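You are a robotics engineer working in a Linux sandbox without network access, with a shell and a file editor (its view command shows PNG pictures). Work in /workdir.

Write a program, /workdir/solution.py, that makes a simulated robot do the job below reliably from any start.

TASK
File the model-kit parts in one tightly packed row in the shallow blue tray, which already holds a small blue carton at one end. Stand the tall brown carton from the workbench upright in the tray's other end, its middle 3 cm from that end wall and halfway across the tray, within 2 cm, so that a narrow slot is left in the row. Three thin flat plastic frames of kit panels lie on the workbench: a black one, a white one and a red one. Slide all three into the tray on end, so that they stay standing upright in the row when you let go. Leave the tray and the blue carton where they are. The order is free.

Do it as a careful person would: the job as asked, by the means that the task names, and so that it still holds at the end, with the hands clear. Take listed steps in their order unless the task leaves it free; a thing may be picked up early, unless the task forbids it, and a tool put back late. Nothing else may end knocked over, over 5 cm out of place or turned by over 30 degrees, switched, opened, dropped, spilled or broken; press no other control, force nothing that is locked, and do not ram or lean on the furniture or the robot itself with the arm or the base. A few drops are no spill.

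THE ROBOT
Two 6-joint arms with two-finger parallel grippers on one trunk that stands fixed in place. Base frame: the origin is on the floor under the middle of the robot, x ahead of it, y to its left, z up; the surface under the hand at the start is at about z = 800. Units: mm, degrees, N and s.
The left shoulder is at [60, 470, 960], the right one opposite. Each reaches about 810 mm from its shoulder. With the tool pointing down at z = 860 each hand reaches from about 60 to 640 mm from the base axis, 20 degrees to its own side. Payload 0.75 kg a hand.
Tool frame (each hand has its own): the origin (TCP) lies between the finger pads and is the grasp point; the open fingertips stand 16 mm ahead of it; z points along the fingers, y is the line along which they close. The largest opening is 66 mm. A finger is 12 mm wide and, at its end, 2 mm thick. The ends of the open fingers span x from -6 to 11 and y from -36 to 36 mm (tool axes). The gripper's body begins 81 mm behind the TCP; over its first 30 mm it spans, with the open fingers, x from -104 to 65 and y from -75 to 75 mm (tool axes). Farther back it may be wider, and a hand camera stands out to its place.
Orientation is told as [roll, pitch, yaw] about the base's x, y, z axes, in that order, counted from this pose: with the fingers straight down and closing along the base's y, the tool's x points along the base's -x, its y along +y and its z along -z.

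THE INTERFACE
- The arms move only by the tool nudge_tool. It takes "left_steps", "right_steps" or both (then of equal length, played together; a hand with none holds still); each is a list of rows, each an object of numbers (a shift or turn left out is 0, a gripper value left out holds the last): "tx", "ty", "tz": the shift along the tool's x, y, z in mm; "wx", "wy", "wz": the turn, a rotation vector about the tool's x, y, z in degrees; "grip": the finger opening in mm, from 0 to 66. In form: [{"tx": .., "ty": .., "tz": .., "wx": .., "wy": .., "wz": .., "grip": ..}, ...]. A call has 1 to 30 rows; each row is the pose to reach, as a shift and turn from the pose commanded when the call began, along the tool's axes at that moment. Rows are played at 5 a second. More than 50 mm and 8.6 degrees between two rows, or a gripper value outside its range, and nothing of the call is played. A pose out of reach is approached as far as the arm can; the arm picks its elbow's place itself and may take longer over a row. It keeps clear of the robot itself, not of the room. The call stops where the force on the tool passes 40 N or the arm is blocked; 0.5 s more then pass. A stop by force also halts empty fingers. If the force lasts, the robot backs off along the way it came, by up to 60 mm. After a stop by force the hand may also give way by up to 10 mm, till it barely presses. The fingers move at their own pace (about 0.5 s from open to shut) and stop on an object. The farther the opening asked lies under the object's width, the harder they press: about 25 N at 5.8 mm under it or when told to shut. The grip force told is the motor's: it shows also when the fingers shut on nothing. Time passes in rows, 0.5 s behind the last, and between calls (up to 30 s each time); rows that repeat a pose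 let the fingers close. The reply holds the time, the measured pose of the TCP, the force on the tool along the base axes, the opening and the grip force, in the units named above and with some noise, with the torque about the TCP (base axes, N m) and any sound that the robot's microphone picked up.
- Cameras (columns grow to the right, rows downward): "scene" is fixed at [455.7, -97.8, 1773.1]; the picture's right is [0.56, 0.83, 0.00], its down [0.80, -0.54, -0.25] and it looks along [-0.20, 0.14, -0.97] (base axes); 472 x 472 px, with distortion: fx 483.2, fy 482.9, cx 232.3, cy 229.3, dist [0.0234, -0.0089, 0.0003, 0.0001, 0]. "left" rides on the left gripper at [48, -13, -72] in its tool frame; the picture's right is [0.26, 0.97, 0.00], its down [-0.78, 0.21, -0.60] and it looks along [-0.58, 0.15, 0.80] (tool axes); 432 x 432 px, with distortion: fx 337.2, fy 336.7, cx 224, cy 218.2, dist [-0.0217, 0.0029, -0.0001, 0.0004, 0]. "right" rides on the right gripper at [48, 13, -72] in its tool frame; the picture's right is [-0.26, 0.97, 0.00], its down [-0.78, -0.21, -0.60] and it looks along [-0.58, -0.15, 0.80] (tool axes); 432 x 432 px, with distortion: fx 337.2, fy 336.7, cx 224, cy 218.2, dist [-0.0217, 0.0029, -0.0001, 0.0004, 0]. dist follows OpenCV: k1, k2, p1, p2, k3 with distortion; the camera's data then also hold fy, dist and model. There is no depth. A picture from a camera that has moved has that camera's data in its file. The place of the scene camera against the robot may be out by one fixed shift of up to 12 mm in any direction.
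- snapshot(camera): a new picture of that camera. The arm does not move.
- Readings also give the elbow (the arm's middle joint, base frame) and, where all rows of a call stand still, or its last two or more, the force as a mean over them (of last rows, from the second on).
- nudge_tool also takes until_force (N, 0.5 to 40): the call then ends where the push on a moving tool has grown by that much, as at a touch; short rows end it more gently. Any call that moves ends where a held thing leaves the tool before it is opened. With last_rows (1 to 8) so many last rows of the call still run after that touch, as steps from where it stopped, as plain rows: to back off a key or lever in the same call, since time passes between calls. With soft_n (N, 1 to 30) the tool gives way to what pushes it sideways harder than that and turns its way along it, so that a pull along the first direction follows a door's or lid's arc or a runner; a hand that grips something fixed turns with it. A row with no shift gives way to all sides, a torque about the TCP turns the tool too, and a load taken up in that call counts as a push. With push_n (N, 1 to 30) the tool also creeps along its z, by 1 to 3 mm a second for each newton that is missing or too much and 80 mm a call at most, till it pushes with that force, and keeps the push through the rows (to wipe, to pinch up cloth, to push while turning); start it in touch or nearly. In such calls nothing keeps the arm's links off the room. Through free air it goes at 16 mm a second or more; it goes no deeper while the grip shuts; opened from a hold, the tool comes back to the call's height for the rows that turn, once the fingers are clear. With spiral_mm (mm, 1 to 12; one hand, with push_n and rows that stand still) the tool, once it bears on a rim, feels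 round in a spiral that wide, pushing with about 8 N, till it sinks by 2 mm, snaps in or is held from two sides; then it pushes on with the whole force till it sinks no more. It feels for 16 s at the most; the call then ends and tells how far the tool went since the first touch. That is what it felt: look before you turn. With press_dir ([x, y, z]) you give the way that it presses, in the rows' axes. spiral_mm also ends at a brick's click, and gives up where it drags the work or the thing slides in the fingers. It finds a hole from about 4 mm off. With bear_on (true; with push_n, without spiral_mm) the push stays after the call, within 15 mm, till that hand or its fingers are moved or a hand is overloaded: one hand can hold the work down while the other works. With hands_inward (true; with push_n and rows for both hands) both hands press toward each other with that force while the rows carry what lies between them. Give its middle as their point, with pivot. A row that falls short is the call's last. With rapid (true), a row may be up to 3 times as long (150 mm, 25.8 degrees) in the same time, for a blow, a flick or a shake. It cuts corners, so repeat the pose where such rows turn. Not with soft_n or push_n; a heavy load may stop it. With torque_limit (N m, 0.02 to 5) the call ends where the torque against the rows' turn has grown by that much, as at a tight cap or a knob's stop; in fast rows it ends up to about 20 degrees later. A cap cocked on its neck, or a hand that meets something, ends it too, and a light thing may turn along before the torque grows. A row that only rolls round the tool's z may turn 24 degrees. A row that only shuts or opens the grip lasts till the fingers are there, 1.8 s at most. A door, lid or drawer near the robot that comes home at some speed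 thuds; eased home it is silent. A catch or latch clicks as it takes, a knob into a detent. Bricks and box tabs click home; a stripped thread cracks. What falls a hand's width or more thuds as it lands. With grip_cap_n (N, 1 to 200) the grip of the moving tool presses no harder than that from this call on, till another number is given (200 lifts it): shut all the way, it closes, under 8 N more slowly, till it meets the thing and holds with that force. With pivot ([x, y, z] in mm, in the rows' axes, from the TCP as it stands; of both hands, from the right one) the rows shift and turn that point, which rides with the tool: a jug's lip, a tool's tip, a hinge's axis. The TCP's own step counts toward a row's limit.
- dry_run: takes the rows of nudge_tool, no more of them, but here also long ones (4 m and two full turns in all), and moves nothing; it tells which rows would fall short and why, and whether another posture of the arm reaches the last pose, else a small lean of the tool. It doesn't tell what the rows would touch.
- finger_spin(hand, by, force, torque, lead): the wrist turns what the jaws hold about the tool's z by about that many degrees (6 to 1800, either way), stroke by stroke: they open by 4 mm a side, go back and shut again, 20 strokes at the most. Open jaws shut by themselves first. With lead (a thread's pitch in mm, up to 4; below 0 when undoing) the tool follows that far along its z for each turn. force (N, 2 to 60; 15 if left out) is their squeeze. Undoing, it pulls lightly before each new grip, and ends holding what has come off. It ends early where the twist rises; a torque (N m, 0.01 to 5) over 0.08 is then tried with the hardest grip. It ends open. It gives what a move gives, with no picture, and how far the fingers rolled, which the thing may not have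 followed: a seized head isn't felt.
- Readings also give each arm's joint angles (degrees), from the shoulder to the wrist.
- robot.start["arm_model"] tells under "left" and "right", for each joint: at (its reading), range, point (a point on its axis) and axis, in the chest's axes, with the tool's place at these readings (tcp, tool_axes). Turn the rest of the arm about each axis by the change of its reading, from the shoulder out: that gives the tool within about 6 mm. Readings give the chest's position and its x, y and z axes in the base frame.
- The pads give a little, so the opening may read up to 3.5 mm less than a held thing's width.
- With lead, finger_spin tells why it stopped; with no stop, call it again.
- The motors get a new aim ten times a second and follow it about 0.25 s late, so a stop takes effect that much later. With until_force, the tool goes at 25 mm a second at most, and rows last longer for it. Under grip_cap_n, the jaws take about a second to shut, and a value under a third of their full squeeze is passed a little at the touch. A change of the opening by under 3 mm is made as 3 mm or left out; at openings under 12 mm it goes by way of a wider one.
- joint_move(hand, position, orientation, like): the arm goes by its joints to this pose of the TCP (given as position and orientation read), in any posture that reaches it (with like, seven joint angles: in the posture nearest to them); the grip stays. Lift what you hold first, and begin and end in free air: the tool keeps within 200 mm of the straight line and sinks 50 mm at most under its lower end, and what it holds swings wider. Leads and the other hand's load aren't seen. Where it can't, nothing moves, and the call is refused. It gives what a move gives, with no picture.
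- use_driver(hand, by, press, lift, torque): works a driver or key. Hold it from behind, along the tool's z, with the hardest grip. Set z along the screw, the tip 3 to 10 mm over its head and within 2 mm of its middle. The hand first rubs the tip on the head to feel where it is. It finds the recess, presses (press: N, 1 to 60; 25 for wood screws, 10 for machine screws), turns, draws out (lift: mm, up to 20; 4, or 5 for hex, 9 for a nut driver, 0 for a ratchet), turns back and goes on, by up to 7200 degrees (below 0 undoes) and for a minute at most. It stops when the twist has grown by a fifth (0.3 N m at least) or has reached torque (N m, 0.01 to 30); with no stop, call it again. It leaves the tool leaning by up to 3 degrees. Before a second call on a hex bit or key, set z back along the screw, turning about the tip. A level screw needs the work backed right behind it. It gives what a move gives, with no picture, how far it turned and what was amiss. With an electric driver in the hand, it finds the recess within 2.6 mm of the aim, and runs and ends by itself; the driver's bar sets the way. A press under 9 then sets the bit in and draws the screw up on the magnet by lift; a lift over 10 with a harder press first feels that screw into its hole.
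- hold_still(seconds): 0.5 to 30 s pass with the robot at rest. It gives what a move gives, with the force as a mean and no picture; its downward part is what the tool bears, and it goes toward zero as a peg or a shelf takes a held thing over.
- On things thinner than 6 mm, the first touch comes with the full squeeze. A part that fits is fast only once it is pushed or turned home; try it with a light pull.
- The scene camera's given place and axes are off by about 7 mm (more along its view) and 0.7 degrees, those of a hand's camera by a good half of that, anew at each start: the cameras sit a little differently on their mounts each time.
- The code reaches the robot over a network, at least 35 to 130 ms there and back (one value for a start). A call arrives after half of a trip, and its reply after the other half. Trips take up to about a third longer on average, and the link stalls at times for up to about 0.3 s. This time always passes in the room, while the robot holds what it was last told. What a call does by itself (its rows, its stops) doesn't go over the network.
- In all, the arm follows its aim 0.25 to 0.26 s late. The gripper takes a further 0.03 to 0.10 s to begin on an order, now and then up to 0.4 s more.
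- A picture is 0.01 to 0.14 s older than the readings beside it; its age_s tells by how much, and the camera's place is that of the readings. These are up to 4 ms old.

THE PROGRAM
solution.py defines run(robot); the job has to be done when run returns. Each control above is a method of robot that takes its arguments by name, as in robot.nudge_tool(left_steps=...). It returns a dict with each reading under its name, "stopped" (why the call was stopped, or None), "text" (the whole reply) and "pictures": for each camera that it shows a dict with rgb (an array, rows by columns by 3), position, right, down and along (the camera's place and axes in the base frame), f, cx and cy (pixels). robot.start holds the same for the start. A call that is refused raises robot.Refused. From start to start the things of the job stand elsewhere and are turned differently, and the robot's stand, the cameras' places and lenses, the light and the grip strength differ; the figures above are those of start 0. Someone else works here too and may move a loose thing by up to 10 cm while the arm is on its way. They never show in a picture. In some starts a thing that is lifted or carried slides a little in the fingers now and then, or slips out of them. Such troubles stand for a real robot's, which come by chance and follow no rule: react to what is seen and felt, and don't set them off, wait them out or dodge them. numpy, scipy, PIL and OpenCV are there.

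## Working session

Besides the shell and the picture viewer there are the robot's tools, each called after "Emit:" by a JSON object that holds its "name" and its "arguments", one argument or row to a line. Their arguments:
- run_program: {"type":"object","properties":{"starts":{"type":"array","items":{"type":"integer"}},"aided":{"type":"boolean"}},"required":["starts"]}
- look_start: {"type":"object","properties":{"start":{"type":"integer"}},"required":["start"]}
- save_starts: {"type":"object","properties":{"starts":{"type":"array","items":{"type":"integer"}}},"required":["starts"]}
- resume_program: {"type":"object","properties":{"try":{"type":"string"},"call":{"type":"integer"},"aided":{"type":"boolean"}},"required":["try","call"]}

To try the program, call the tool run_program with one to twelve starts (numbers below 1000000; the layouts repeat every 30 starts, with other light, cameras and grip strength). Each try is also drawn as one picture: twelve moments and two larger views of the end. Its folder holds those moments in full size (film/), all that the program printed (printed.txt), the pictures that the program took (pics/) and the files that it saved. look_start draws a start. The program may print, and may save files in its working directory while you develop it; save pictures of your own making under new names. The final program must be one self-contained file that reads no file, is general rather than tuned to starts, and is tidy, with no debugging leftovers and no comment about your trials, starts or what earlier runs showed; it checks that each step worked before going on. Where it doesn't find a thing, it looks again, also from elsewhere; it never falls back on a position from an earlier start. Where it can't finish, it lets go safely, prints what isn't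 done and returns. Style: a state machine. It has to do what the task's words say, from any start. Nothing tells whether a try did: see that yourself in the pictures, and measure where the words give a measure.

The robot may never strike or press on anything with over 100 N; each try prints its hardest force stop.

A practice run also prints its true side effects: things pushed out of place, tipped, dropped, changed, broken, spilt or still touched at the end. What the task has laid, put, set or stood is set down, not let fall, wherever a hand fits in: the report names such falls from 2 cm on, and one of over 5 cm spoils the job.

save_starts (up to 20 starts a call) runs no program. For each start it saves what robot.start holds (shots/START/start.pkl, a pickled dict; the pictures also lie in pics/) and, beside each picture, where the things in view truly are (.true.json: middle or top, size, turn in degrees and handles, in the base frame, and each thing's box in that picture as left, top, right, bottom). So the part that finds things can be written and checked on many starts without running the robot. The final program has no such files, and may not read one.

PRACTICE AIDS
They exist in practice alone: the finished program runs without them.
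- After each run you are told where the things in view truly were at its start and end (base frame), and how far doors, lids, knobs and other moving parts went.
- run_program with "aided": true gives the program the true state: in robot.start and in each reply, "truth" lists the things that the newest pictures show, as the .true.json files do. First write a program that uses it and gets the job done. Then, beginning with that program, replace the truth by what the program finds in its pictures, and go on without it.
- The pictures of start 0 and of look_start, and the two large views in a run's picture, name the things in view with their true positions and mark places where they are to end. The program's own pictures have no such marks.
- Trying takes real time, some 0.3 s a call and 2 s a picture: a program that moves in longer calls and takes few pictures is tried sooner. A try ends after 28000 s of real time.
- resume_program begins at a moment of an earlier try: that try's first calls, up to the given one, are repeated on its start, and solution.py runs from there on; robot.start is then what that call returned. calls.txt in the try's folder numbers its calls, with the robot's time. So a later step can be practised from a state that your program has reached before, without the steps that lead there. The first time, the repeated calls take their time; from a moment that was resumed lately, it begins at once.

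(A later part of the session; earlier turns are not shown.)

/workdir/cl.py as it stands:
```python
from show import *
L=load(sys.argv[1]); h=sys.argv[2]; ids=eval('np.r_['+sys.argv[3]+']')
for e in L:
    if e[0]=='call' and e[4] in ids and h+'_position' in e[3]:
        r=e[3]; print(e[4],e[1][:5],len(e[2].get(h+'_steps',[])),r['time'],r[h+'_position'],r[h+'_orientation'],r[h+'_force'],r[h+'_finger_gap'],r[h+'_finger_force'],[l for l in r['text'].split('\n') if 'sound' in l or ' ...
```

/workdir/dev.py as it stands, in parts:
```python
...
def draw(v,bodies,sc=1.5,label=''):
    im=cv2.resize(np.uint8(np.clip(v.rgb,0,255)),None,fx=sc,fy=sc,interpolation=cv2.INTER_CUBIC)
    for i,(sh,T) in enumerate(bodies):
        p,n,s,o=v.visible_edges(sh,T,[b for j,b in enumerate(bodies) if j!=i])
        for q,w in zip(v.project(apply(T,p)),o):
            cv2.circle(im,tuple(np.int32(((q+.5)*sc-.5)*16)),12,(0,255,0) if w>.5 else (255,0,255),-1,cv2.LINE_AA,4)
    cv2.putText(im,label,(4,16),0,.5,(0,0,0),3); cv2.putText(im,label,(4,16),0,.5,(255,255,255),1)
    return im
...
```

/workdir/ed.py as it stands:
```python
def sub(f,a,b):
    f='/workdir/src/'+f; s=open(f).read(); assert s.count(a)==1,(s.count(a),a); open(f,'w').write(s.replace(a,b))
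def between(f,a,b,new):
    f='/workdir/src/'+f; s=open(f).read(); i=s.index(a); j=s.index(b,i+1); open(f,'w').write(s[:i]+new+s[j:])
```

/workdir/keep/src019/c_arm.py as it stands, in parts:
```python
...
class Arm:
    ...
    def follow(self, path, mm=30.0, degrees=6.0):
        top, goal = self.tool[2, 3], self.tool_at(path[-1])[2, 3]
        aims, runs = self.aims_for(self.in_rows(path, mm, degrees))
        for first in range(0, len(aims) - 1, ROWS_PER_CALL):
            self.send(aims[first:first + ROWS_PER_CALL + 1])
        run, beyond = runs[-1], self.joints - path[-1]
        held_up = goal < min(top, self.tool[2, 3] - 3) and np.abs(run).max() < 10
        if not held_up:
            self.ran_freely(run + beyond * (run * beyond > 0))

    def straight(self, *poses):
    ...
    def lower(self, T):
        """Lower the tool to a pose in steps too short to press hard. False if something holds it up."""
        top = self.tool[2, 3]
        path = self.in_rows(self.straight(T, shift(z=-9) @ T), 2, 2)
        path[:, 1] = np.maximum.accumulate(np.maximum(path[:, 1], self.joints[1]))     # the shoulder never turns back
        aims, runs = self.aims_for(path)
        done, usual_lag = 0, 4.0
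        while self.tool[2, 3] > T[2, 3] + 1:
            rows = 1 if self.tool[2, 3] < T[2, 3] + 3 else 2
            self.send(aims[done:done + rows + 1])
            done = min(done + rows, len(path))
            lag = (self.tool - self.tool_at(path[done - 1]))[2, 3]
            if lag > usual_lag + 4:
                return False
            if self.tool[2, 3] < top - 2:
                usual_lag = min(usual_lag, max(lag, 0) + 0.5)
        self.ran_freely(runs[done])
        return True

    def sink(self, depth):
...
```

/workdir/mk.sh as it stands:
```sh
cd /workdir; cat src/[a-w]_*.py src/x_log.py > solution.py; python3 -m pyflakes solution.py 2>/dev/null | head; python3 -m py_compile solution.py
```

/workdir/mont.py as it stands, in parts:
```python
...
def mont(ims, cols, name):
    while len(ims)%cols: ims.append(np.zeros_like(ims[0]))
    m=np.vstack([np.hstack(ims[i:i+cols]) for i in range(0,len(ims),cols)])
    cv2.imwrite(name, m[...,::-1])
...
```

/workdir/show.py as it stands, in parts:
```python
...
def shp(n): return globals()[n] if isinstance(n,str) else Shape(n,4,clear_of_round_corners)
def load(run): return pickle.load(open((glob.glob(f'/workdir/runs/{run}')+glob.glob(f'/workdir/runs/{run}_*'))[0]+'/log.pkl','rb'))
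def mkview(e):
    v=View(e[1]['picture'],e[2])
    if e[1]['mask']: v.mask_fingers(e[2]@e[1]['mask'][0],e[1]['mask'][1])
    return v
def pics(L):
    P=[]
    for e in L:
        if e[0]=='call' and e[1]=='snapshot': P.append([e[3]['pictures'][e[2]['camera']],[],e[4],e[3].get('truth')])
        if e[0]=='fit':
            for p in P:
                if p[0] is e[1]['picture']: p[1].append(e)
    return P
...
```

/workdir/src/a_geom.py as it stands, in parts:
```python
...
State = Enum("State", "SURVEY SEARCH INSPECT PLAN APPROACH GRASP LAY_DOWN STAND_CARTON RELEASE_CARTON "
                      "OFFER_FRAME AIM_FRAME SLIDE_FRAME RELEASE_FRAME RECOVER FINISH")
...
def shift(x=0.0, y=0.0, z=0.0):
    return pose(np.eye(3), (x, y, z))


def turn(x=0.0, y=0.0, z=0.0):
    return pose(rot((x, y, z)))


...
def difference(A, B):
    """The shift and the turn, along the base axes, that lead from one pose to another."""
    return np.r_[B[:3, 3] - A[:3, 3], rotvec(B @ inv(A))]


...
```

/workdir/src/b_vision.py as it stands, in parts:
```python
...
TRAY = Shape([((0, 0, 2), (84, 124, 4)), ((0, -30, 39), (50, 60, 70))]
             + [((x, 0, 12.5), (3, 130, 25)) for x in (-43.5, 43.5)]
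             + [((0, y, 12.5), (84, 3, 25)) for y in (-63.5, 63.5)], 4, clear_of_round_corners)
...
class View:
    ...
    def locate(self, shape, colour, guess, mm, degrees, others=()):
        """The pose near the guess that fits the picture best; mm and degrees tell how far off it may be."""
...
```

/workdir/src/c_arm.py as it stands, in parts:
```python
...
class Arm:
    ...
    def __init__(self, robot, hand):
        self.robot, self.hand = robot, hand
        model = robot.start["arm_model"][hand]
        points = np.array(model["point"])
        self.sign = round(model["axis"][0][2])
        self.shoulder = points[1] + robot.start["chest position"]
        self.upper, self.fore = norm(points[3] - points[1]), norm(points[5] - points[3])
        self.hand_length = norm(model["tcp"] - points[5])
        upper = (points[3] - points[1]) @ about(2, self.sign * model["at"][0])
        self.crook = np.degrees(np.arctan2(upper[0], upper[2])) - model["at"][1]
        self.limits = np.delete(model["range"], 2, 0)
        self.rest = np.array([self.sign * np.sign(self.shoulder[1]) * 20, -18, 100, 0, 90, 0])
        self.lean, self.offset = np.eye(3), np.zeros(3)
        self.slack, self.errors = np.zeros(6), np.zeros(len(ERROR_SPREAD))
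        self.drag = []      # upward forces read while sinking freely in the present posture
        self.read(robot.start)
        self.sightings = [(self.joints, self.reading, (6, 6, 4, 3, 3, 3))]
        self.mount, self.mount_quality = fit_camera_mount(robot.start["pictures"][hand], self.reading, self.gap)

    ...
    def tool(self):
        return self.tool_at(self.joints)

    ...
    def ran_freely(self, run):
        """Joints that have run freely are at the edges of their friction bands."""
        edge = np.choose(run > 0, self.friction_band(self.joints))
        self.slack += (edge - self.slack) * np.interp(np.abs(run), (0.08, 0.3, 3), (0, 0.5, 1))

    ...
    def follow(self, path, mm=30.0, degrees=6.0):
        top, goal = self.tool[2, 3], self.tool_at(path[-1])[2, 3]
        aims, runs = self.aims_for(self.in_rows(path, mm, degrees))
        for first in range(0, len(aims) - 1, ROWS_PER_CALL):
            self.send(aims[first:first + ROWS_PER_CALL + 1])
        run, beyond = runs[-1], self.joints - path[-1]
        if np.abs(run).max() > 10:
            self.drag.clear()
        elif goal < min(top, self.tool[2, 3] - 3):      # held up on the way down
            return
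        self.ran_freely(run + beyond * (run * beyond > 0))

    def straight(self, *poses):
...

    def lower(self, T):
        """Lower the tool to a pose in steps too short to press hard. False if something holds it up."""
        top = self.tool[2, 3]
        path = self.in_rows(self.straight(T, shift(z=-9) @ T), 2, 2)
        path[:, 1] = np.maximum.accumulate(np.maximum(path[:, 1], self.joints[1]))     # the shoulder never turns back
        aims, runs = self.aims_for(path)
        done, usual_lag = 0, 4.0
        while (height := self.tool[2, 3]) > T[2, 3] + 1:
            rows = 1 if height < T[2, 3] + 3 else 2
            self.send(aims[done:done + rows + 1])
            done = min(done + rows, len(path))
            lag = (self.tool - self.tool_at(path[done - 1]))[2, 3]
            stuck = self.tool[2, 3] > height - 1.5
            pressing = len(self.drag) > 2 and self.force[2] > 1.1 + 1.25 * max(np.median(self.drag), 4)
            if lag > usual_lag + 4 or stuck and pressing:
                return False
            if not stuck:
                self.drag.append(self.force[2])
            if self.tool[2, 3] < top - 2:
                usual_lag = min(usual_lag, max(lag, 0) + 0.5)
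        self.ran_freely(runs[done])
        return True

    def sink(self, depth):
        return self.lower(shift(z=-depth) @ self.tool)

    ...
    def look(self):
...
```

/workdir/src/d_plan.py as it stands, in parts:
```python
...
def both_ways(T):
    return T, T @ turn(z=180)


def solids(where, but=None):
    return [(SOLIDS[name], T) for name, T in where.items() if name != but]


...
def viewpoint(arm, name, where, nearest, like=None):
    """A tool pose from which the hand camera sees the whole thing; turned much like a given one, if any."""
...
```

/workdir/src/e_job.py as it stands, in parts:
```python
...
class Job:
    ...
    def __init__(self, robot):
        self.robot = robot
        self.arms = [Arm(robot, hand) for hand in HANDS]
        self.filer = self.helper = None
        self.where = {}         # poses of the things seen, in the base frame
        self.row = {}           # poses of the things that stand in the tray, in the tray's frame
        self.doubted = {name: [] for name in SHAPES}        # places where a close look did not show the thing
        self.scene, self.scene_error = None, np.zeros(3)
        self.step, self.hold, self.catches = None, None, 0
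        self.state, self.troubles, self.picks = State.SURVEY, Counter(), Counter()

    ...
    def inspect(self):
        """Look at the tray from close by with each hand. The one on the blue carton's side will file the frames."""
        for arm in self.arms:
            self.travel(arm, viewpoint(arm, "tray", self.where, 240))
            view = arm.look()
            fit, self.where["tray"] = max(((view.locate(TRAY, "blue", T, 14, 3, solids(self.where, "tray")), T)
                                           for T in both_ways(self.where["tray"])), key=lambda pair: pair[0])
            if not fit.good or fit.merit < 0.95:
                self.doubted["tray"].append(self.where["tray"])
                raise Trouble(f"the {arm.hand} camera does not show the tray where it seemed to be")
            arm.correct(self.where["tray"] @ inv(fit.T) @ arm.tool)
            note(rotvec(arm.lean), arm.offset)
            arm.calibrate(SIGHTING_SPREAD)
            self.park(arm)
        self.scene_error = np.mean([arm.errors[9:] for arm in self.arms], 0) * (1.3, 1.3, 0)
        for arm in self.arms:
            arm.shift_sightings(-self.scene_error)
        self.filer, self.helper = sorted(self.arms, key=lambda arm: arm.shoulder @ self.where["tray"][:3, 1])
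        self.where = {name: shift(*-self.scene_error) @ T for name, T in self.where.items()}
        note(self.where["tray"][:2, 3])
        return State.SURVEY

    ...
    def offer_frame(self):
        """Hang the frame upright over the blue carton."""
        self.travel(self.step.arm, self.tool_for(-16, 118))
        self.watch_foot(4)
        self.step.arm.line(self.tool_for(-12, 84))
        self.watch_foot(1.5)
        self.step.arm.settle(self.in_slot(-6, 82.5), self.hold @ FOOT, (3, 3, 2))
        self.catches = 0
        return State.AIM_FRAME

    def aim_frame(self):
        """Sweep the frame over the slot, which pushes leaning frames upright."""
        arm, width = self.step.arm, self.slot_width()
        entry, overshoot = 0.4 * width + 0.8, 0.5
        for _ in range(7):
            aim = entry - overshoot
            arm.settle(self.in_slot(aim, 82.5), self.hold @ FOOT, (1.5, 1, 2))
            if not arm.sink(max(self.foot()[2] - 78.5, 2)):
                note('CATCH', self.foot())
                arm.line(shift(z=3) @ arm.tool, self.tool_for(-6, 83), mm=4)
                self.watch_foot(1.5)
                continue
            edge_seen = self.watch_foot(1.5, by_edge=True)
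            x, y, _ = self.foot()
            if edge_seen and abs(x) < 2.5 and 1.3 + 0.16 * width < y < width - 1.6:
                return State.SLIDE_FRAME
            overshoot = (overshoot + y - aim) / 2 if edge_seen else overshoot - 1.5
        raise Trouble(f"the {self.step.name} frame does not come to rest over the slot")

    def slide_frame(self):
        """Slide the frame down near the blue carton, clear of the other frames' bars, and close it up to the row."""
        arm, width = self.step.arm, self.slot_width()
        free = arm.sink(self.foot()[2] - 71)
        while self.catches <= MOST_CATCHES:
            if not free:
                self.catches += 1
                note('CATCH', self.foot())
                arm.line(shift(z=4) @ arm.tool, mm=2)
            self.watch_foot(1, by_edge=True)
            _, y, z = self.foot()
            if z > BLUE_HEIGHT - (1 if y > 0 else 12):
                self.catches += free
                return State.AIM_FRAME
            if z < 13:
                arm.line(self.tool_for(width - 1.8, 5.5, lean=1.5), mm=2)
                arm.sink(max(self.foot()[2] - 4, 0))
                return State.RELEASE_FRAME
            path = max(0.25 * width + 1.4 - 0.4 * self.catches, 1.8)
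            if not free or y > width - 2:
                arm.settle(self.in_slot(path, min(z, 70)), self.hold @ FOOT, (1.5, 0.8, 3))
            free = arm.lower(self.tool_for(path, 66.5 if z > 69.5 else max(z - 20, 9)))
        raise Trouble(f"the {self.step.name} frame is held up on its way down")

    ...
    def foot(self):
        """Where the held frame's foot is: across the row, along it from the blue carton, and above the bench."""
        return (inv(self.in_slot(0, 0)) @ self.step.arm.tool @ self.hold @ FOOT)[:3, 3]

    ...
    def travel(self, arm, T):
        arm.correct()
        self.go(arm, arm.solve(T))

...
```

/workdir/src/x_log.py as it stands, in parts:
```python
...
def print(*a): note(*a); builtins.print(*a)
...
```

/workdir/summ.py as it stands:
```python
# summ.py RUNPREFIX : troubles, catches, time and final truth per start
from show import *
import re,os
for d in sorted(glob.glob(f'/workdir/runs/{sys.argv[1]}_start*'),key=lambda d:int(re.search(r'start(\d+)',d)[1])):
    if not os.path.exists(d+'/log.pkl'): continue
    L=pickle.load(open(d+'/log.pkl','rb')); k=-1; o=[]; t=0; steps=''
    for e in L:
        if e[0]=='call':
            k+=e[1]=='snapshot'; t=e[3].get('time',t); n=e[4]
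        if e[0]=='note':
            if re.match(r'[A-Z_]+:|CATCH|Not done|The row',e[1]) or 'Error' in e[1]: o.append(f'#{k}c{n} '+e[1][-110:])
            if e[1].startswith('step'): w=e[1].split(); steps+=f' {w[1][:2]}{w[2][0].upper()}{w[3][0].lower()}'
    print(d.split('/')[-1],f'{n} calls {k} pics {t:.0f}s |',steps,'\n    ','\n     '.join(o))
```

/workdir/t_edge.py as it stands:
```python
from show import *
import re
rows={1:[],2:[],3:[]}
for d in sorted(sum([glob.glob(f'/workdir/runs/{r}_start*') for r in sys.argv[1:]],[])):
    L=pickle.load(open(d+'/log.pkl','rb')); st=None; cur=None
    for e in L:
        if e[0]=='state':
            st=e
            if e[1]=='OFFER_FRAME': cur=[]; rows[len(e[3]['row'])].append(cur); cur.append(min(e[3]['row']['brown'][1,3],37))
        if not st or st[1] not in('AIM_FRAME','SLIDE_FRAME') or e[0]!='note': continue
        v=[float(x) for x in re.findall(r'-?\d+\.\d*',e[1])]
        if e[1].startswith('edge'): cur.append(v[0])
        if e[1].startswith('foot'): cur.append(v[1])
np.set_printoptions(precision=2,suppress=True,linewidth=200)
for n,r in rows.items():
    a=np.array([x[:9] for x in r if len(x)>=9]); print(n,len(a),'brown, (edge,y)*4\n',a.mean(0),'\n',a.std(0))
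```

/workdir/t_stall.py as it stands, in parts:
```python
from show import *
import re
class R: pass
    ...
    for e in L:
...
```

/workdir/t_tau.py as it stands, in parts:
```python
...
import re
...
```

```bash
cd /workdir && export OMP_NUM_THREADS=1; python3 summ.py 020; python3 t_stall.py 020; python3 t_edge.py 020; python3 show.py 020_start54 | grep -n -B3 "held up" | cut -c1-220 | head -20
```

```text
020_start42 360 calls 68 pics 456s |  brLs blRo whRo reLl reRo 
     #60c304 CATCH [ 0.   5.6 66. ]
     #63c328 CATCH [ 1.6  5.3 35.5]
     #68c360 The row is complete.
020_start46 401 calls 82 pics 565s |  brLs blRo whLl whLl whRo reLl reRo reRo 
     #1c8 INSPECT: the left camera does not show the tray where it seemed to be
     #33c160 APPROACH: the left camera does not show the white one where it was
     #66c321 OFFER_FRAME: stopped in row 11 (right hand): the held thing left the tool
     #82c401 The row is complete.
020_start52 461 calls 92 pics 638s |  brLs blRl blRo blRo blRo reLl reRo whLl whRo 
     #25c117 OFFER_FRAME: stopped in row 16 (right hand): the held thing left the tool
     #31c141 OFFER_FRAME: stopped in row 6 (right hand): the held thing left the tool
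     #92c461 The row is complete.
020_start53 365 calls 71 pics 502s |  brLs blRo whLl whRo reLl reRo 
     #71c365 The row is complete.
020_start54 572 calls 110 pics 764s |  brLs brLs brLs brLs brLs blRo reLl reRo whLl whRo 
     #11c51 STAND_CARTON: the brown carton is held up on the tray's rim
     #20c102 STAND_CARTON: the brown carton is held up on the tray's rim
     #29c150 STAND_CARTON: the brown carton is held up on the tray's rim
     #38c200 STAND_CARTON: the brown carton is held up on the tray's rim
     #104c527 CATCH [ 0.9  5.1 65.3]
     #110c572 The row is complete.
020_start55 371 calls 75 pics 498s |  brLs blRo blRo whLl whRo reLl reRo 
     #16c74 APPROACH: the right camera does not show the black one where it was
     #75c371 The row is complete.
020_start56 424 calls 82 pics 596s |  brLs brLs whRo blRl blRo blRo reLl reRo 
     #7c38 GRASP: stopped in row 6 (left hand): the held thing left the tool
     #45c231 OFFER_FRAME: stopped in row 9 (right hand): the held thing left the tool
     #82c424 The row is complete.
020_start57 374 calls 72 pics 489s |  brLs blRo whLl whRo reLl reRo 
     #72c374 The row is complete.
020_start58 396 calls 77 pics 569s |  brLs blRl blRo whLl whRo reLl reRo 
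     #71c353 CATCH [-0.8  5.5 65.6]
     #77c396 The row is complete.
020_start59 424 calls 82 pics 584s |  brLs blRl blRo whLl whLl whRo reLl reRo 
     #37c183 APPROACH: the left camera does not show the white one where it was
     #82c424 The row is complete.
start42 n2 4.7@80 5.0@70 4.3@66 3.3@46 3.9@25 3.2@9 | n3 2.3@77 2.7@71 3.6@67 !8 3.7@70 3.4@65 3.1@46 !8 3.0@39 2.3@17 3.3@9
start46 n2 4.2@79 5.0@71 4.3@66 3.0@47 4.8@28 4.7@10 | n3 2.7@79 3.7@70 3.5@67 3.5@47 2.8@27 3.0@10
start52 n2 5.7@79 6.3@71 4.4@67 2.4@45 4.7@24 5.1@9 | n3 4.2@81 2.9@79 2.3@70 1.5@67 3.4@48 2.2@26 3.7@10
start53 n2 5.2@78 5.8@71 4.1@67 2.7@46 5.8@27 3.4@7 | n3 3.9@78 4.2@71 2.9@68 3.9@48 3.8@28 3.3@8
start54 n2 5.5@78 5.8@70 4.2@66 4.1@45 2.6@25 5.2@10 | n3 4.3@80 4.4@71 3.7@67 !8 2.9@67 2.4@47 3.8@28 2.6@8
start55 n2 4.2@79 4.6@72 4.0@67 3.5@46 4.3@27 3.2@9 | n3 3.9@78 4.0@72 3.6@67 2.9@46 2.2@26 3.0@8
start56 n2 4.8@79 4.2@71 5.1@66 2.6@44 5.0@24 3.8@8 | n3 4.0@78 4.6@70 4.0@66 1.6@46 3.6@27 3.2@9
start57 n2 4.5@79 4.7@70 5.3@66 4.0@45 3.5@26 4.8@9 | n3 3.8@80 4.1@71 3.0@66 2.4@44 -0.0@25 6.4@10
start58 n2 4.4@79 4.8@71 4.7@68 4.0@47 5.0@27 4.4@10 | n3 3.9@79 3.9@71 3.9@67 !9 3.7@69 1.7@48 2.7@29 2.1@10
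start59 n2 3.8@78 4.0@71 3.5@66 3.7@43 4.2@23 3.6@8 | n3 4.8@80 1.7@78 3.9@78 5.0@71 3.5@66 0.8@45 3.4@24 4.3@8
1 10 brown, (edge,y)*4
 [36.91  0.56  4.81  0.35  5.34  0.2   5.06  0.25  4.73] 
 [0.16 0.75 0.85 0.52 0.87 0.31 0.3  0.17 0.83]
2 10 brown, (edge,y)*4
 [36.91  0.04  4.7   0.08  5.02 -0.04  4.39  0.07  3.33] 
 [0.16 0.11 0.58 0.16 0.7  0.21 0.5  0.22 0.6 ]
3 10 brown, (edge,y)*4
 [36.91 -0.08  3.78 -0.13  3.62 -0.22  3.44 -0.29  3.11] 
 [0.16 0.21 0.7  0.18 0.86 0.14 0.51 0.46 1.03]
10-#8 c33 <brown 0.91 1.00> | [0.3 -4.7 -1. ] | miss [0.6 0.2 -0.7 -0.1 -0.3 0.1] | GRASP | STAND_CARTON
11-#9 c39 <blue 0.92 0.95> <brown 0.69 0.57> | carton [-3.4 41. 45.8 -0.3 -0.4 -1.5] [416.9 -1. ]
12-#10 c43 <blue 0.90 0.96> <brown 0.65 0.51> | carton [-0.4 32.1 35.7 0.1 0. -0.2] [416.8 -1. ]
13:#11 c46 <blue 0.90 0.97> <brown 0.67 0.55> | carton [-0.9 31.7 31.1 -0.2 -0.3 -0.2] [416.8 -1.1] | STAND_CARTON: the brown carton is held up on the tray's rim | RECOVER | LAY_DOWN | down [-0.4 -3.7 -0.2 -0.8 -0.6 -1.6
--
19-#17 c83 <brown 0.94 1.00> | [-0.5 -3.1 -1.4] | miss [0.1 -0.1 -0. -0.3 -0.4 -0.3] | GRASP | STAND_CARTON
20-#18 c89 <blue 0.91 0.87> <brown 0.79 0.57> | carton [-1.5 42.7 45.4 -0.1 -0.7 -1.5] [416.9 -1.1]
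21-#19 c92 <blue 0.88 0.95> <brown 0.67 0.53> | carton [-0.5 30.8 37.1 -0.3 -0.1 -0.1] [416.9 -1.1]
22:#20 c97 <blue 0.88 0.97> <brown 0.63 0.53> | carton [1.1 31.1 32.3 0. -0.3 -0.3] [416.8 -1.2] | STAND_CARTON: the brown carton is held up on the tray's rim | RECOVER | LAY_DOWN | down [1.8 -1. 1.1 -1. -0.6 -0.3] [-2.4
--
28-#26 c133 <brown 0.93 1.00> | [-1.1 -3. -1.2] | miss [0.6 0.3 -0.3 -0.1 -0.5 0.1] | GRASP | STAND_CARTON
29-#27 c139 <blue 0.93 0.97> <brown 0.79 0.59> | carton [-2.5 43. 46. -0.2 -0.8 -2. ] [417. -1.1]
30-#28 c142 <blue 0.89 0.96> <brown 0.63 0.53> | carton [-0.6 31.3 35.3 -0. -0.2 -0.5] [417. -1.1]
31:#29 c145 <blue 0.88 0.96> <brown 0.62 0.56> | carton [-0.5 30.8 32.8 -0. 0.2 0.1] [416.9 -1.1] | STAND_CARTON: the brown carton is held up on the tray's rim | RECOVER | LAY_DOWN | down [1.9 -1.4 0.2 -0.6 -0.6 -0.7] [-
--
37-#35 c182 <brown 0.97 1.00> | [-0.8 -3. -1. ] | miss [-0.4 0.4 -1.2 0. 0. 0.3] | GRASP | STAND_CARTON
38-#36 c188 <blue 0.94 0.96> <brown 0.77 0.58> | carton [1.3 44.7 45.4 -0.2 -0.7 -1.4] [416.9 -1. ]
39-#37 c191 <blue 0.90 0.96> <brown 0.70 0.55> | carton [-1.4 32.1 36.5 0. -0.2 -0.7] [416.9 -1. ]
40:#38 c196 <blue 0.89 0.96> <brown 0.65 0.54> | carton [0. 30.9 32.5 -0.1 0.2 0.1] [416.9 -1. ] | STAND_CARTON: the brown carton is held up on the tray's rim | RECOVER | LAY_DOWN | down [3.7 -2.3 0.3 -0.7 -0.8 -0.6] [-1
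```

```bash
cd /workdir && export OMP_NUM_THREADS=1; python3 cl.py 020_start54 left 44:53; python3 cl.py 020_start54 left 96:103; python3 t_tau.py 020_start42 020_start54 020_start58; python3 show.py 020_start46 | head -8 | cut -c1-250
```

```text
44 nudge 1 83.5 [405.3, 36.8, 922.7] [-1.5, -24.5, 5.0] [2.7, -2.4, 5.0] 48.5 13.6 []
45 hold_ 0 84.5 [405.1, 36.7, 922.3] [-1.5, -24.5, 5.0] [2.7, -2.6, 5.0] 48.5 13.2 []
47 nudge 2 86.1 [404.9, 36.7, 920.9] [-1.7, -24.6, 5.2] [3.1, -5.4, 4.3] 48.5 13.6 []
48 nudge 2 87.1 [405.2, 36.7, 921.0] [-1.7, -24.7, 5.1] [0.7, -0.9, 7.0] 48.5 13.9 []
49 nudge 2 88.0 [405.5, 36.3, 918.9] [-2.0, -24.7, 5.4] [0.3, -1.9, 7.1] 48.5 13.9 []
50 nudge 2 89.0 [406.0, 36.0, 917.9] [-2.2, -24.8, 5.4] [0.1, -1.0, 7.7] 48.5 13.6 []
51 nudge 2 89.9 [406.1, 35.5, 916.0] [-2.6, -25.0, 5.6] [0.2, -0.7, 9.3] 48.5 13.8 []
52 nudge 5 91.5 [405.9, 35.4, 932.7] [-2.7, -24.8, 5.9] [0.9, 0.1, -9.2] 48.5 13.4 []
96 hold_ 0 157.1 [406.9, 35.8, 922.2] [-1.3, -24.3, 4.6] [13.0, -21.1, -0.7] 48.6 12.5 []
98 nudge 2 158.6 [407.0, 35.8, 921.1] [-1.3, -24.2, 4.6] [-4.5, 6.4, 3.5] 48.6 12.6 []
99 nudge 2 159.6 [407.4, 35.3, 919.7] [-1.6, -24.4, 4.8] [0.6, -3.0, 9.2] 48.6 12.9 []
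100 nudge 2 160.5 [408.0, 34.4, 918.8] [-1.8, -24.6, 4.9] [0.0, -0.6, 8.0] 48.6 12.8 []
101 nudge 2 161.5 [408.2, 34.1, 916.6] [-2.1, -24.7, 5.1] [1.6, -1.0, 9.7] 48.6 12.2 []
102 nudge 2 162.4 [408.9, 33.2, 914.6] [-2.3, -24.8, 5.2] [0.6, -1.1, 10.9] 48.6 12.7 []
start42  0.5/-1 5.1/2 4.4/3 [2.5] 3.7/3 4.0/0 4.8/1 4.4/2 [4.6] 4.8/0 6.4/3 [5.1] 5.1/1 4.8/0 8.1/0 -8.3/-3 [-8.7] 1.1/-2 1.4/2 1.5/1 1.7/1 5.3/2 [5.2] 4.0/2 5.0/1 3.8/4 4.9/3 3.7/5 5.4/4 6.2/1 [5.0] 4.5/3 4.3/2 4.5/2 5.4/2 7.6/1 -8.9/-3 [-9.3] -3.9/-1 3.7/4 4.3/3 5.0/3 4.9/2 4.1/5 5.3/3 5.0/2 [5.2] 4.9/0 5.0/3 5.3/3 5.1/1 [5.3] 4.3/2 4.6/0 4.7/2 5.5/0
start54  2.1/-1 5.7/2 5.2/1 [5.8] 5.4/2 3.9/2 4.5/4 [4.8] 3.4/2 4.3/0 4.9/2 [4.5] 5.3/2 6.5/0 7.7/0 -8.1/-1 [-8.8] -4.4/0 -4.9/-0 -4.4/0 6.0/0 5.3/3 5.5/3 5.7/4 5.4/4 5.2/4 4.8/2 [4.9] 4.9/2 6.5/1 5.2/3 5.0/5 5.6/3 5.3/4 4.9/2 [6.0] 4.1/3 5.3/1 4.4/3 5.2/4 5.1/4 4.7/5 [5.4] 5.6/2 4.5/1 4.7/0 5.8/1
start58  -0.4/0 4.4/1 4.4/2 [4.3] 4.1/2 5.5/2 5.2/3 [4.1] 6.0/2 5.2/2 [4.9] 5.9/1 6.9/0 8.5/0 -6.9/-4 [-7.0] -7.6/0 -5.8/-1 5.1/2 4.3/3 5.3/2 5.7/4 5.1/3 4.8/4 4.8/3 [4.6] 5.1/2 4.9/3 5.1/2 4.0/5 4.9/4 4.7/4 [5.1] 4.6/2 3.8/4 5.3/2 4.7/4 4.4/4 5.3/4 [5.3] 5.5/2 6.4/0 7.3/0 10.2/0
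 | SURVEY
#0 c4 | white [321 222 12] 0.99 0.94 | red [396 327 143] 0.97 0.94 | black [346 -74 24] 0.99 0.90 | tray [465 -47 0] 0.86 0.94 | brown [427 144 0] 0.92 1.00 | INSPECT
#1 c8 <blue 0.63 0.78> <blue 0.53 0.84> | INSPECT: the left camera does not show the tray where it seemed to be | RECOVER | SURVEY
#2 c12 | white [321 222 12] 0.99 0.93 | red [396 327 143] 0.97 0.93 | black [346 -74 24] 0.99 0.90 | tray [465 -47 0] 0.86 0.94 | brown [427 144 0] 0.91 1.00 | INSPECT
#3 c16 <blue 0.66 0.80> <blue 0.55 0.82> | [-1.3 1.1 0. ] [15. 2.4 3.1]
#4 c22 <blue 0.80 0.91> <blue 0.45 0.94> | [0.5 0.1 -1.3] [9.2 -4.4 1.9] | [461.4 -46.1] | SURVEY
#5 c25 | white [317 224 12] 0.99 0.94 | red [392 329 143] 0.97 0.94 | black [342 -72 24] 0.99 0.90 | brown [423 145 0] 0.91 1.00 | PLAN | step brown left STAND_CARTON 0.93 40 [461 -9 0] | APPROACH
#6 c29 <blue 0.94 0.94> | [8.8 7.1 5.1]
```

```bash
cd /workdir && export OMP_NUM_THREADS=1; python3 show.py 020_start46 '1,3' 2.0
```

```text
(no output)
```

View /workdir/m1.png

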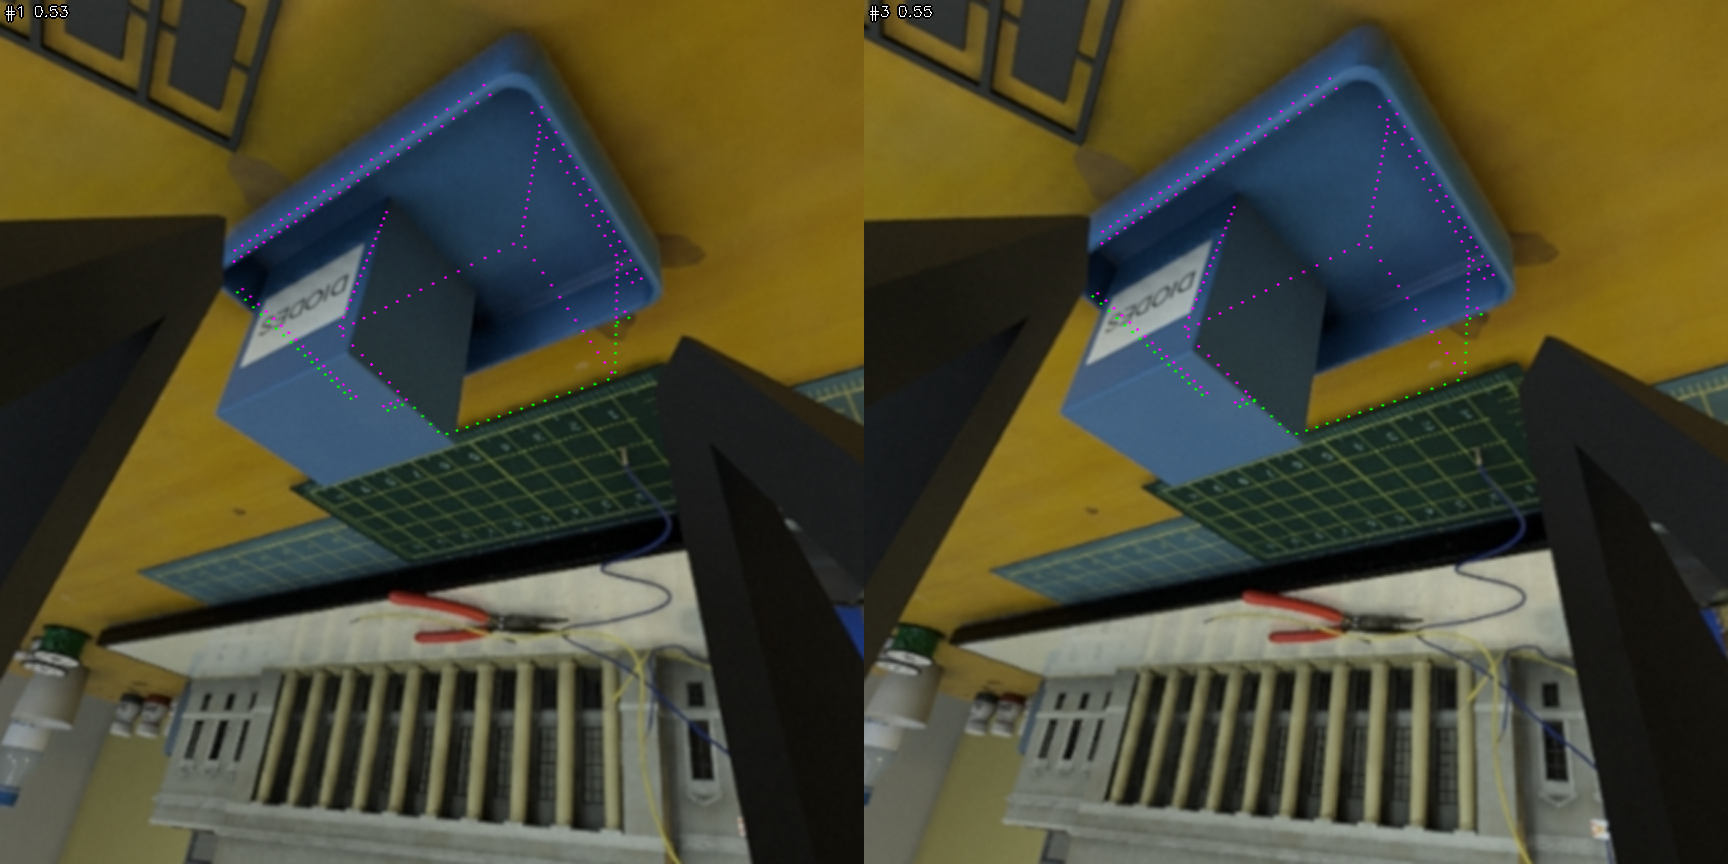

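```bash
cd /workdir && export OMP_NUM_THREADS=1; cat show.py; cat > t_insp.py <<'E'
from show import *
o=[]
for d in sorted(sum([glob.glob(f'/workdir/runs/{r}_start*') for r in sys.argv[1:]],[])):
    L=pickle.load(open(d+'/log.pkl','rb')); st=None; f=[]
    for e in L:
        if e[0]=='state': st=e[1]
        if e[0]=='fit' and st=='INSPECT': f.append(e[10]+.4*e[11])
    o.append(d.split('start')[1]+':'+' '.join('%.2f/%.2f'%(a,b) for a,b in zip(f[::2],f[1::2])))
print('; '.join(o))
E
python3 t_insp.py 016 017 018 019 020
```

```text
from dev import *
def shp(n): return globals()[n] if isinstance(n,str) else Shape(n,4,clear_of_round_corners)
def load(run): return pickle.load(open((glob.glob(f'/workdir/runs/{run}')+glob.glob(f'/workdir/runs/{run}_*'))[0]+'/log.pkl','rb'))
def mkview(e):
    v=View(e[1]['picture'],e[2])
    if e[1]['mask']: v.mask_fingers(e[2]@e[1]['mask'][0],e[1]['mask'][1])
    return v
def pics(L):
    P=[]
    for e in L:
        if e[0]=='call' and e[1]=='snapshot': P.append([e[3]['pictures'][e[2]['camera']],[],e[4],e[3].get('truth')])
        if e[0]=='fit':
            for p in P:
                if p[0] is e[1]['picture']: p[1].append(e)
    return P
def text(L,fits=True):
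    k=-1; out=[]; cur=''; n=0; scene=False
    for e in L:
        if e[0]=='call' and e[1]=='snapshot':
            out.append(cur); k+=1; n=e[4]; cur=f'#{k} c{n}'; scene=e[2]['camera']=='scene'
        if e[0]=='call' and e[3].get('stopped'): cur+=f' STOP {e[4]} {e[3]["stopped"]}'
        if e[0]=='note': cur+=' | '+e[1]
        if e[0]=='fit' and fits and not scene: cur+=f' <{e[4]} {e[10]:.2f} {e[11]:.2f}>'
    import re
    return [re.sub(r'\s+',' ',o).replace('[ ','[').replace('STATE ','') for o in out+[cur]]
if __name__=='__main__':
    L=load(sys.argv[1])
    if len(sys.argv)==2: print('\n'.join(text(L)))
    elif sys.argv[2][0]=='t': print('\n'.join(eval('text(L)[1:]['+sys.argv[2][1:]+']')))
    else:
        P=pics(L); ims=[]; ids=eval('np.r_['+sys.argv[2]+']'); sc=float(sys.argv[3]) if len(sys.argv)>3 else 1
        for i in ids[ids<len(P)]:
            p,fs,n,_=P[i]
            if fs:
                v=mkview(fs[-1]); last={(str(e[3]),e[4]):e for e in fs}; fs=list(last.values())
                im=draw(v,[(shp(e[3]),v.T@inv(e[2])@e[9]) for e in fs],sc,f'#{i} '+' '.join('%.2f'%e[10] for e in fs))
            else: im=draw(View(p),[],sc,f'#{i}')
            ims.append(cv2.resize(im,(int(432*sc),)*2))
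        mont(ims,min(len(ims),int(4.4/sc)),'/workdir/m1.png')
10:1.24/0.92 1.26/0.87; 11:1.18/0.92 1.29/0.84; 12:1.18/0.82 1.19/0.74; 13:1.18/0.91 1.23/0.89; 14:1.25/1.01 1.19/0.87; 15:1.13/0.92 1.17/0.80; 16:1.24/0.77 1.17/0.87; 8:1.28/0.87 1.21/0.84; 17:1.22/0.90 1.30/0.88; 18:1.19/0.87 1.19/0.90; 19:1.20/0.90 1.22/0.80; 20:1.24/0.85 1.16/0.85; 21:1.25/0.88 1.22/0.82; 22:1.25/0.92 1.25/0.76; 23:1.24/0.84 1.28/0.82; 24:1.29/1.03 1.29/0.86; 25:1.20/0.90 1.28/0.73; 0:1.15/0.95 1.14/0.63; 1:1.22/0.88 1.16/0.80; 24:1.27/1.03 1.27/0.87; 25:1.17/0.83 1.27/0.71; 26:1.20/0.89 1.24/0.68; 27:1.26/0.90 1.22/0.86; 28:1.22/0.91 1.26/0.85; 29:1.23/0.88 1.14/0.84; 3:1.20/0.85 1.22/0.63; 4:1.24/0.98 1.18/0.68; 40:1.26/0.78 1.28/0.67; 41:1.25/0.84 1.27/0.74; 42:1.28/0.98 1.26/0.94; 43:1.22/0.88 1.24/0.86; 44:1.22/0.90 1.19/0.82; 45:1.28/0.94 1.19/0.71; 46:1.19/0.84 1.20/0.89; 47:1.23/0.75 1.18/0.81; 48:1.22/0.86 1.26/0.88; 49:0.97/0.91 1.24/0.61; 50:1.21/0.88 1.23/0.85; 51:1.27/0.96 1.26/0.88; 42:1.27/0.86 1.28/0.90; 46:0.94/0.86 0.98/0.88 1.16/0.82; 52:1.21/0.84 1.25/0.85; 53:1.20/1.15 1.24/0.64; 54:1.24/0.95 1.18/0.68; 55:1.25/0.95 1.23/0.67; 56:1.24/0.88 1.29/0.91; 57:1.25/1.09 1.21/0.90; 58:1.27/0.86 1.27/0.88; 59:1.23/0.89 1.28/0.80
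```

```bash
cd /workdir && export OMP_NUM_THREADS=1; cat > t_insp2.py <<'E'
from show import *
import time
np.set_printoptions(precision=1,suppress=True)
ims=[]
for run,i in (('020_start46',1),('020_start46',3),('019_start49',1)):
    P=pics(load(run)); e=P[i][1][0]; v=mkview(e); oth=[(shp(a),T) for a,T in e[8]]
    print(run,difference(e[5],e[9]),e[10])
    ims.append(draw(v,[(TRAY,e[9])],1.4,'%.2f'%e[10]))
    for k in range(4):
        t=time.time(); f=v.locate(TRAY,'blue',e[5],14,3,oth); print('   again',difference(e[5],f.T),'%.2f'%f.merit,'%.1fs'%(time.time()-t))
    for mm,dg in ((20,3),(25,4),(14,5)):
        t=time.time(); f=v.locate(TRAY,'blue',e[5],mm,dg,oth); print('   ',mm,dg,difference(e[5],f.T),'%.2f'%f.merit,'%.1fs'%(time.time()-t))
mont(ims,3,'/workdir/m1.png')
E
python3 t_insp2.py
```

```text
020_start46 [-12.    1.9  -2.8   1.5  -1.3   0. ] 0.6252825671585385
   again [-12.    2.   -2.7   1.5  -1.4   0. ] 0.93 0.5s
   again [-12.    2.   -2.7   1.5  -1.4   0. ] 0.93 0.5s
   again [-12.    2.   -2.7   1.5  -1.4   0. ] 0.93 0.5s
   again [-12.    2.   -2.7   1.5  -1.4   0. ] 0.93 0.5s
    20 3 [-12.    2.   -2.7   1.5  -1.4   0. ] 0.93 0.5s
    25 4 [-7.7 -3.2 -6.5  0.3 -2.   0.9] 1.01 0.5s
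    14 5 [-12.    2.   -2.7   1.5  -1.4   0. ] 0.93 0.4s
020_start46 [-12.3   0.6  -3.6   1.3  -1.1  -0. ] 0.6640803893577786
   again [-12.3   0.6  -3.6   1.3  -1.1  -0. ] 0.98 0.5s
   again [-12.3   0.6  -3.6   1.3  -1.1  -0. ] 0.98 0.5s
   again [-12.3   0.6  -3.6   1.3  -1.1  -0. ] 0.98 0.5s
   again [-12.3   0.6  -3.6   1.3  -1.1  -0. ] 0.98 0.4s
    20 3 [-12.3   0.6  -3.6   1.3  -1.1  -0. ] 0.98 0.5s
    25 4 [-12.3   0.6  -3.6   1.3  -1.1  -0. ] 0.98 0.5s
    14 5 [-12.3   0.6  -3.6   1.3  -1.1  -0. ] 0.98 0.5s
019_start49 [29.2 10.4  0.3 -0.4  1.1  1.3] 0.6387486797368706
   again [29.2 10.4  0.3 -0.4  1.1  1.3] 0.97 0.5s
   again [29.2 10.4  0.3 -0.4  1.1  1.3] 0.97 0.5s
   again [29.2 10.4  0.3 -0.4  1.1  1.3] 0.97 0.5s
   again [29.2 10.4  0.3 -0.4  1.1  1.3] 0.97 0.5s
    20 3 [29.2 10.4  0.3 -0.4  1.1  1.3] 0.97 0.5s
    25 4 [29.2 10.4  0.3 -0.4  1.1  1.3] 0.97 0.5s
    14 5 [29.2 10.4  0.3 -0.4  1.1  1.3] 0.97 0.5s
```

View /workdir/m1.png

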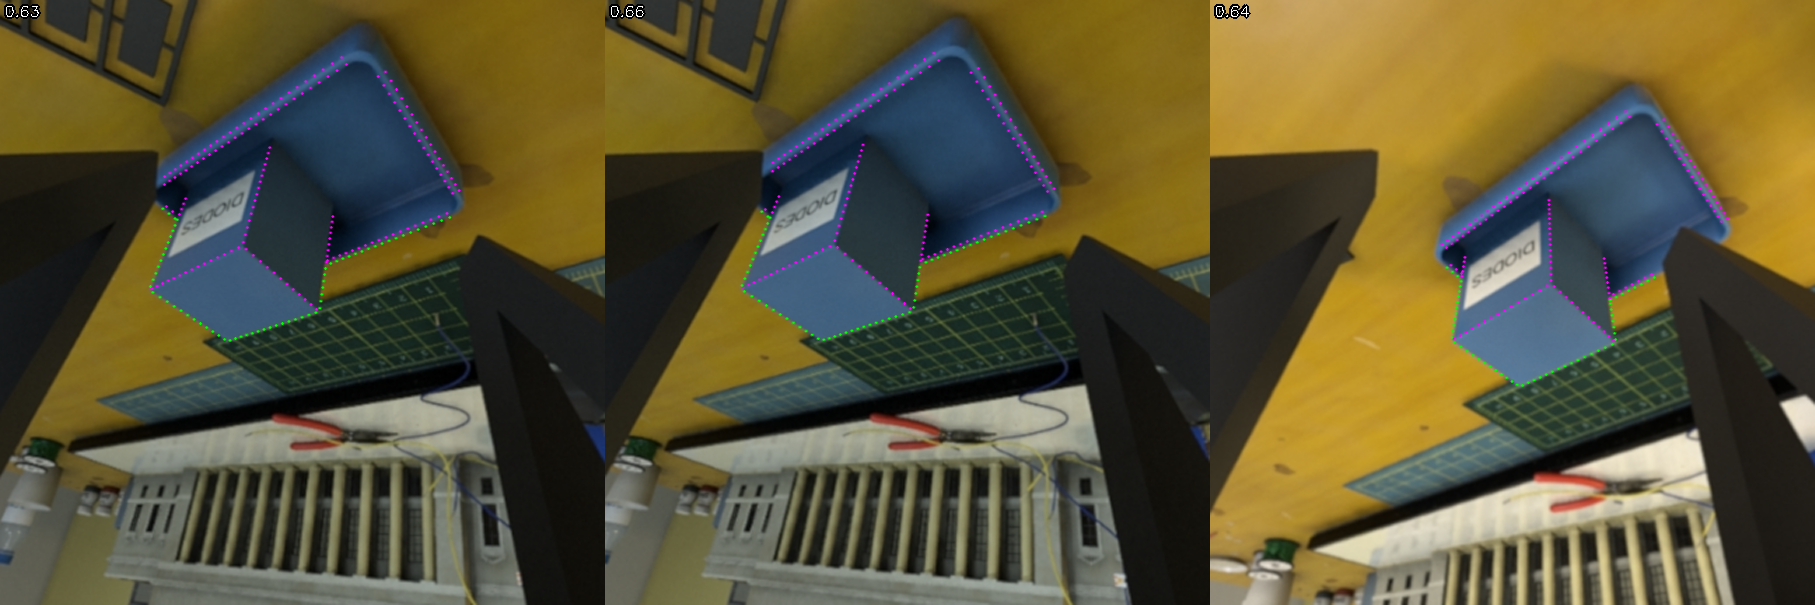

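```bash
cd /workdir && cat > /tmp/e.py <<'E'
from ed import *
between('e_job.py','''            self.travel(arm, viewpoint(arm, "tray", self.where, 240))''','''                self.doubted["tray"].append''','''            self.travel(arm, viewpoint(arm, "tray", self.where, 240 + 20 * (self.troubles[State.INSPECT] % 4)))
            view = arm.look()
            fit, reverse = (view.locate(TRAY, "blue", T, 14, 3, solids(self.where, "tray"))
                            for T in both_ways(self.where["tray"]))
            if reverse.merit > fit.merit + 0.15:
                fit, self.where["tray"] = reverse, self.where["tray"] @ turn(z=180)
            if not fit.good or fit.merit < 0.9:
''')
sub('c_arm.py','''        self.drag = []      # upward forces read while sinking freely in the present posture
''','')
sub('c_arm.py','''        if np.abs(run).max() > 10:
            self.drag.clear()
        elif goal < min(top, self.tool[2, 3] - 3):      # held up on the way down
            return
        self.ran_freely(run + beyond * (run * beyond > 0))
''','''        held_up = goal < min(top, self.tool[2, 3] - 3) and np.abs(run).max() < 10
        if not held_up:
            self.ran_freely(run + beyond * (run * beyond > 0))
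''')
sub('c_arm.py','''    def lower(self, T):
        """Lower the tool to a pose in steps too short to press hard. False if something holds it up."""
''','''    def lower(self, T, drag=None):
        """Lower the tool to a pose in steps too short to press hard. False if something holds it up.

        A list given as `drag` collects the forces read in free descent, against which a light touch shows sooner.
        """
''')
between('c_arm.py','''            stuck = self.tool''','''            if self.tool[2, 3] < top - 2:''','''            if lag > usual_lag + 4:
                return False
            if drag is not None and self.tool[2, 3] < height - 1.5:
                drag.append(self.force[2])
            elif drag and self.force[2] > 1.1 + 1.25 * max(np.median(drag), 4.5):
                return False
''')
sub('c_arm.py','''    def sink(self, depth):
        return self.lower(shift(z=-depth) @ self.tool)''','''    def sink(self, depth, drag=None):
        return self.lower(shift(z=-depth) @ self.tool, drag)''')
sub('e_job.py','self.step, self.hold, self.catches = None, None, 0','self.step, self.hold = None, None\n        self.catches, self.drag = 0, []')
sub('e_job.py','        self.catches = 0\n','        self.catches, self.drag = 0, []\n')
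sub('e_job.py','arm.sink(max(self.foot()[2] - 78.5, 2))','arm.sink(max(self.foot()[2] - 78.5, 2), self.drag)')
sub('e_job.py','arm.sink(self.foot()[2] - 71)','arm.sink(self.foot()[2] - 71, self.drag)')
sub('e_job.py','arm.sink(max(self.foot()[2] - 4, 0))','arm.sink(max(self.foot()[2] - 4, 0), self.drag)')
sub('e_job.py','else max(z - 20, 9)))','else max(z - 20, 9)), self.drag)')
E
PYTHONPATH=. python3 /tmp/e.py && sh mk.sh
```

```text
(no output)
```

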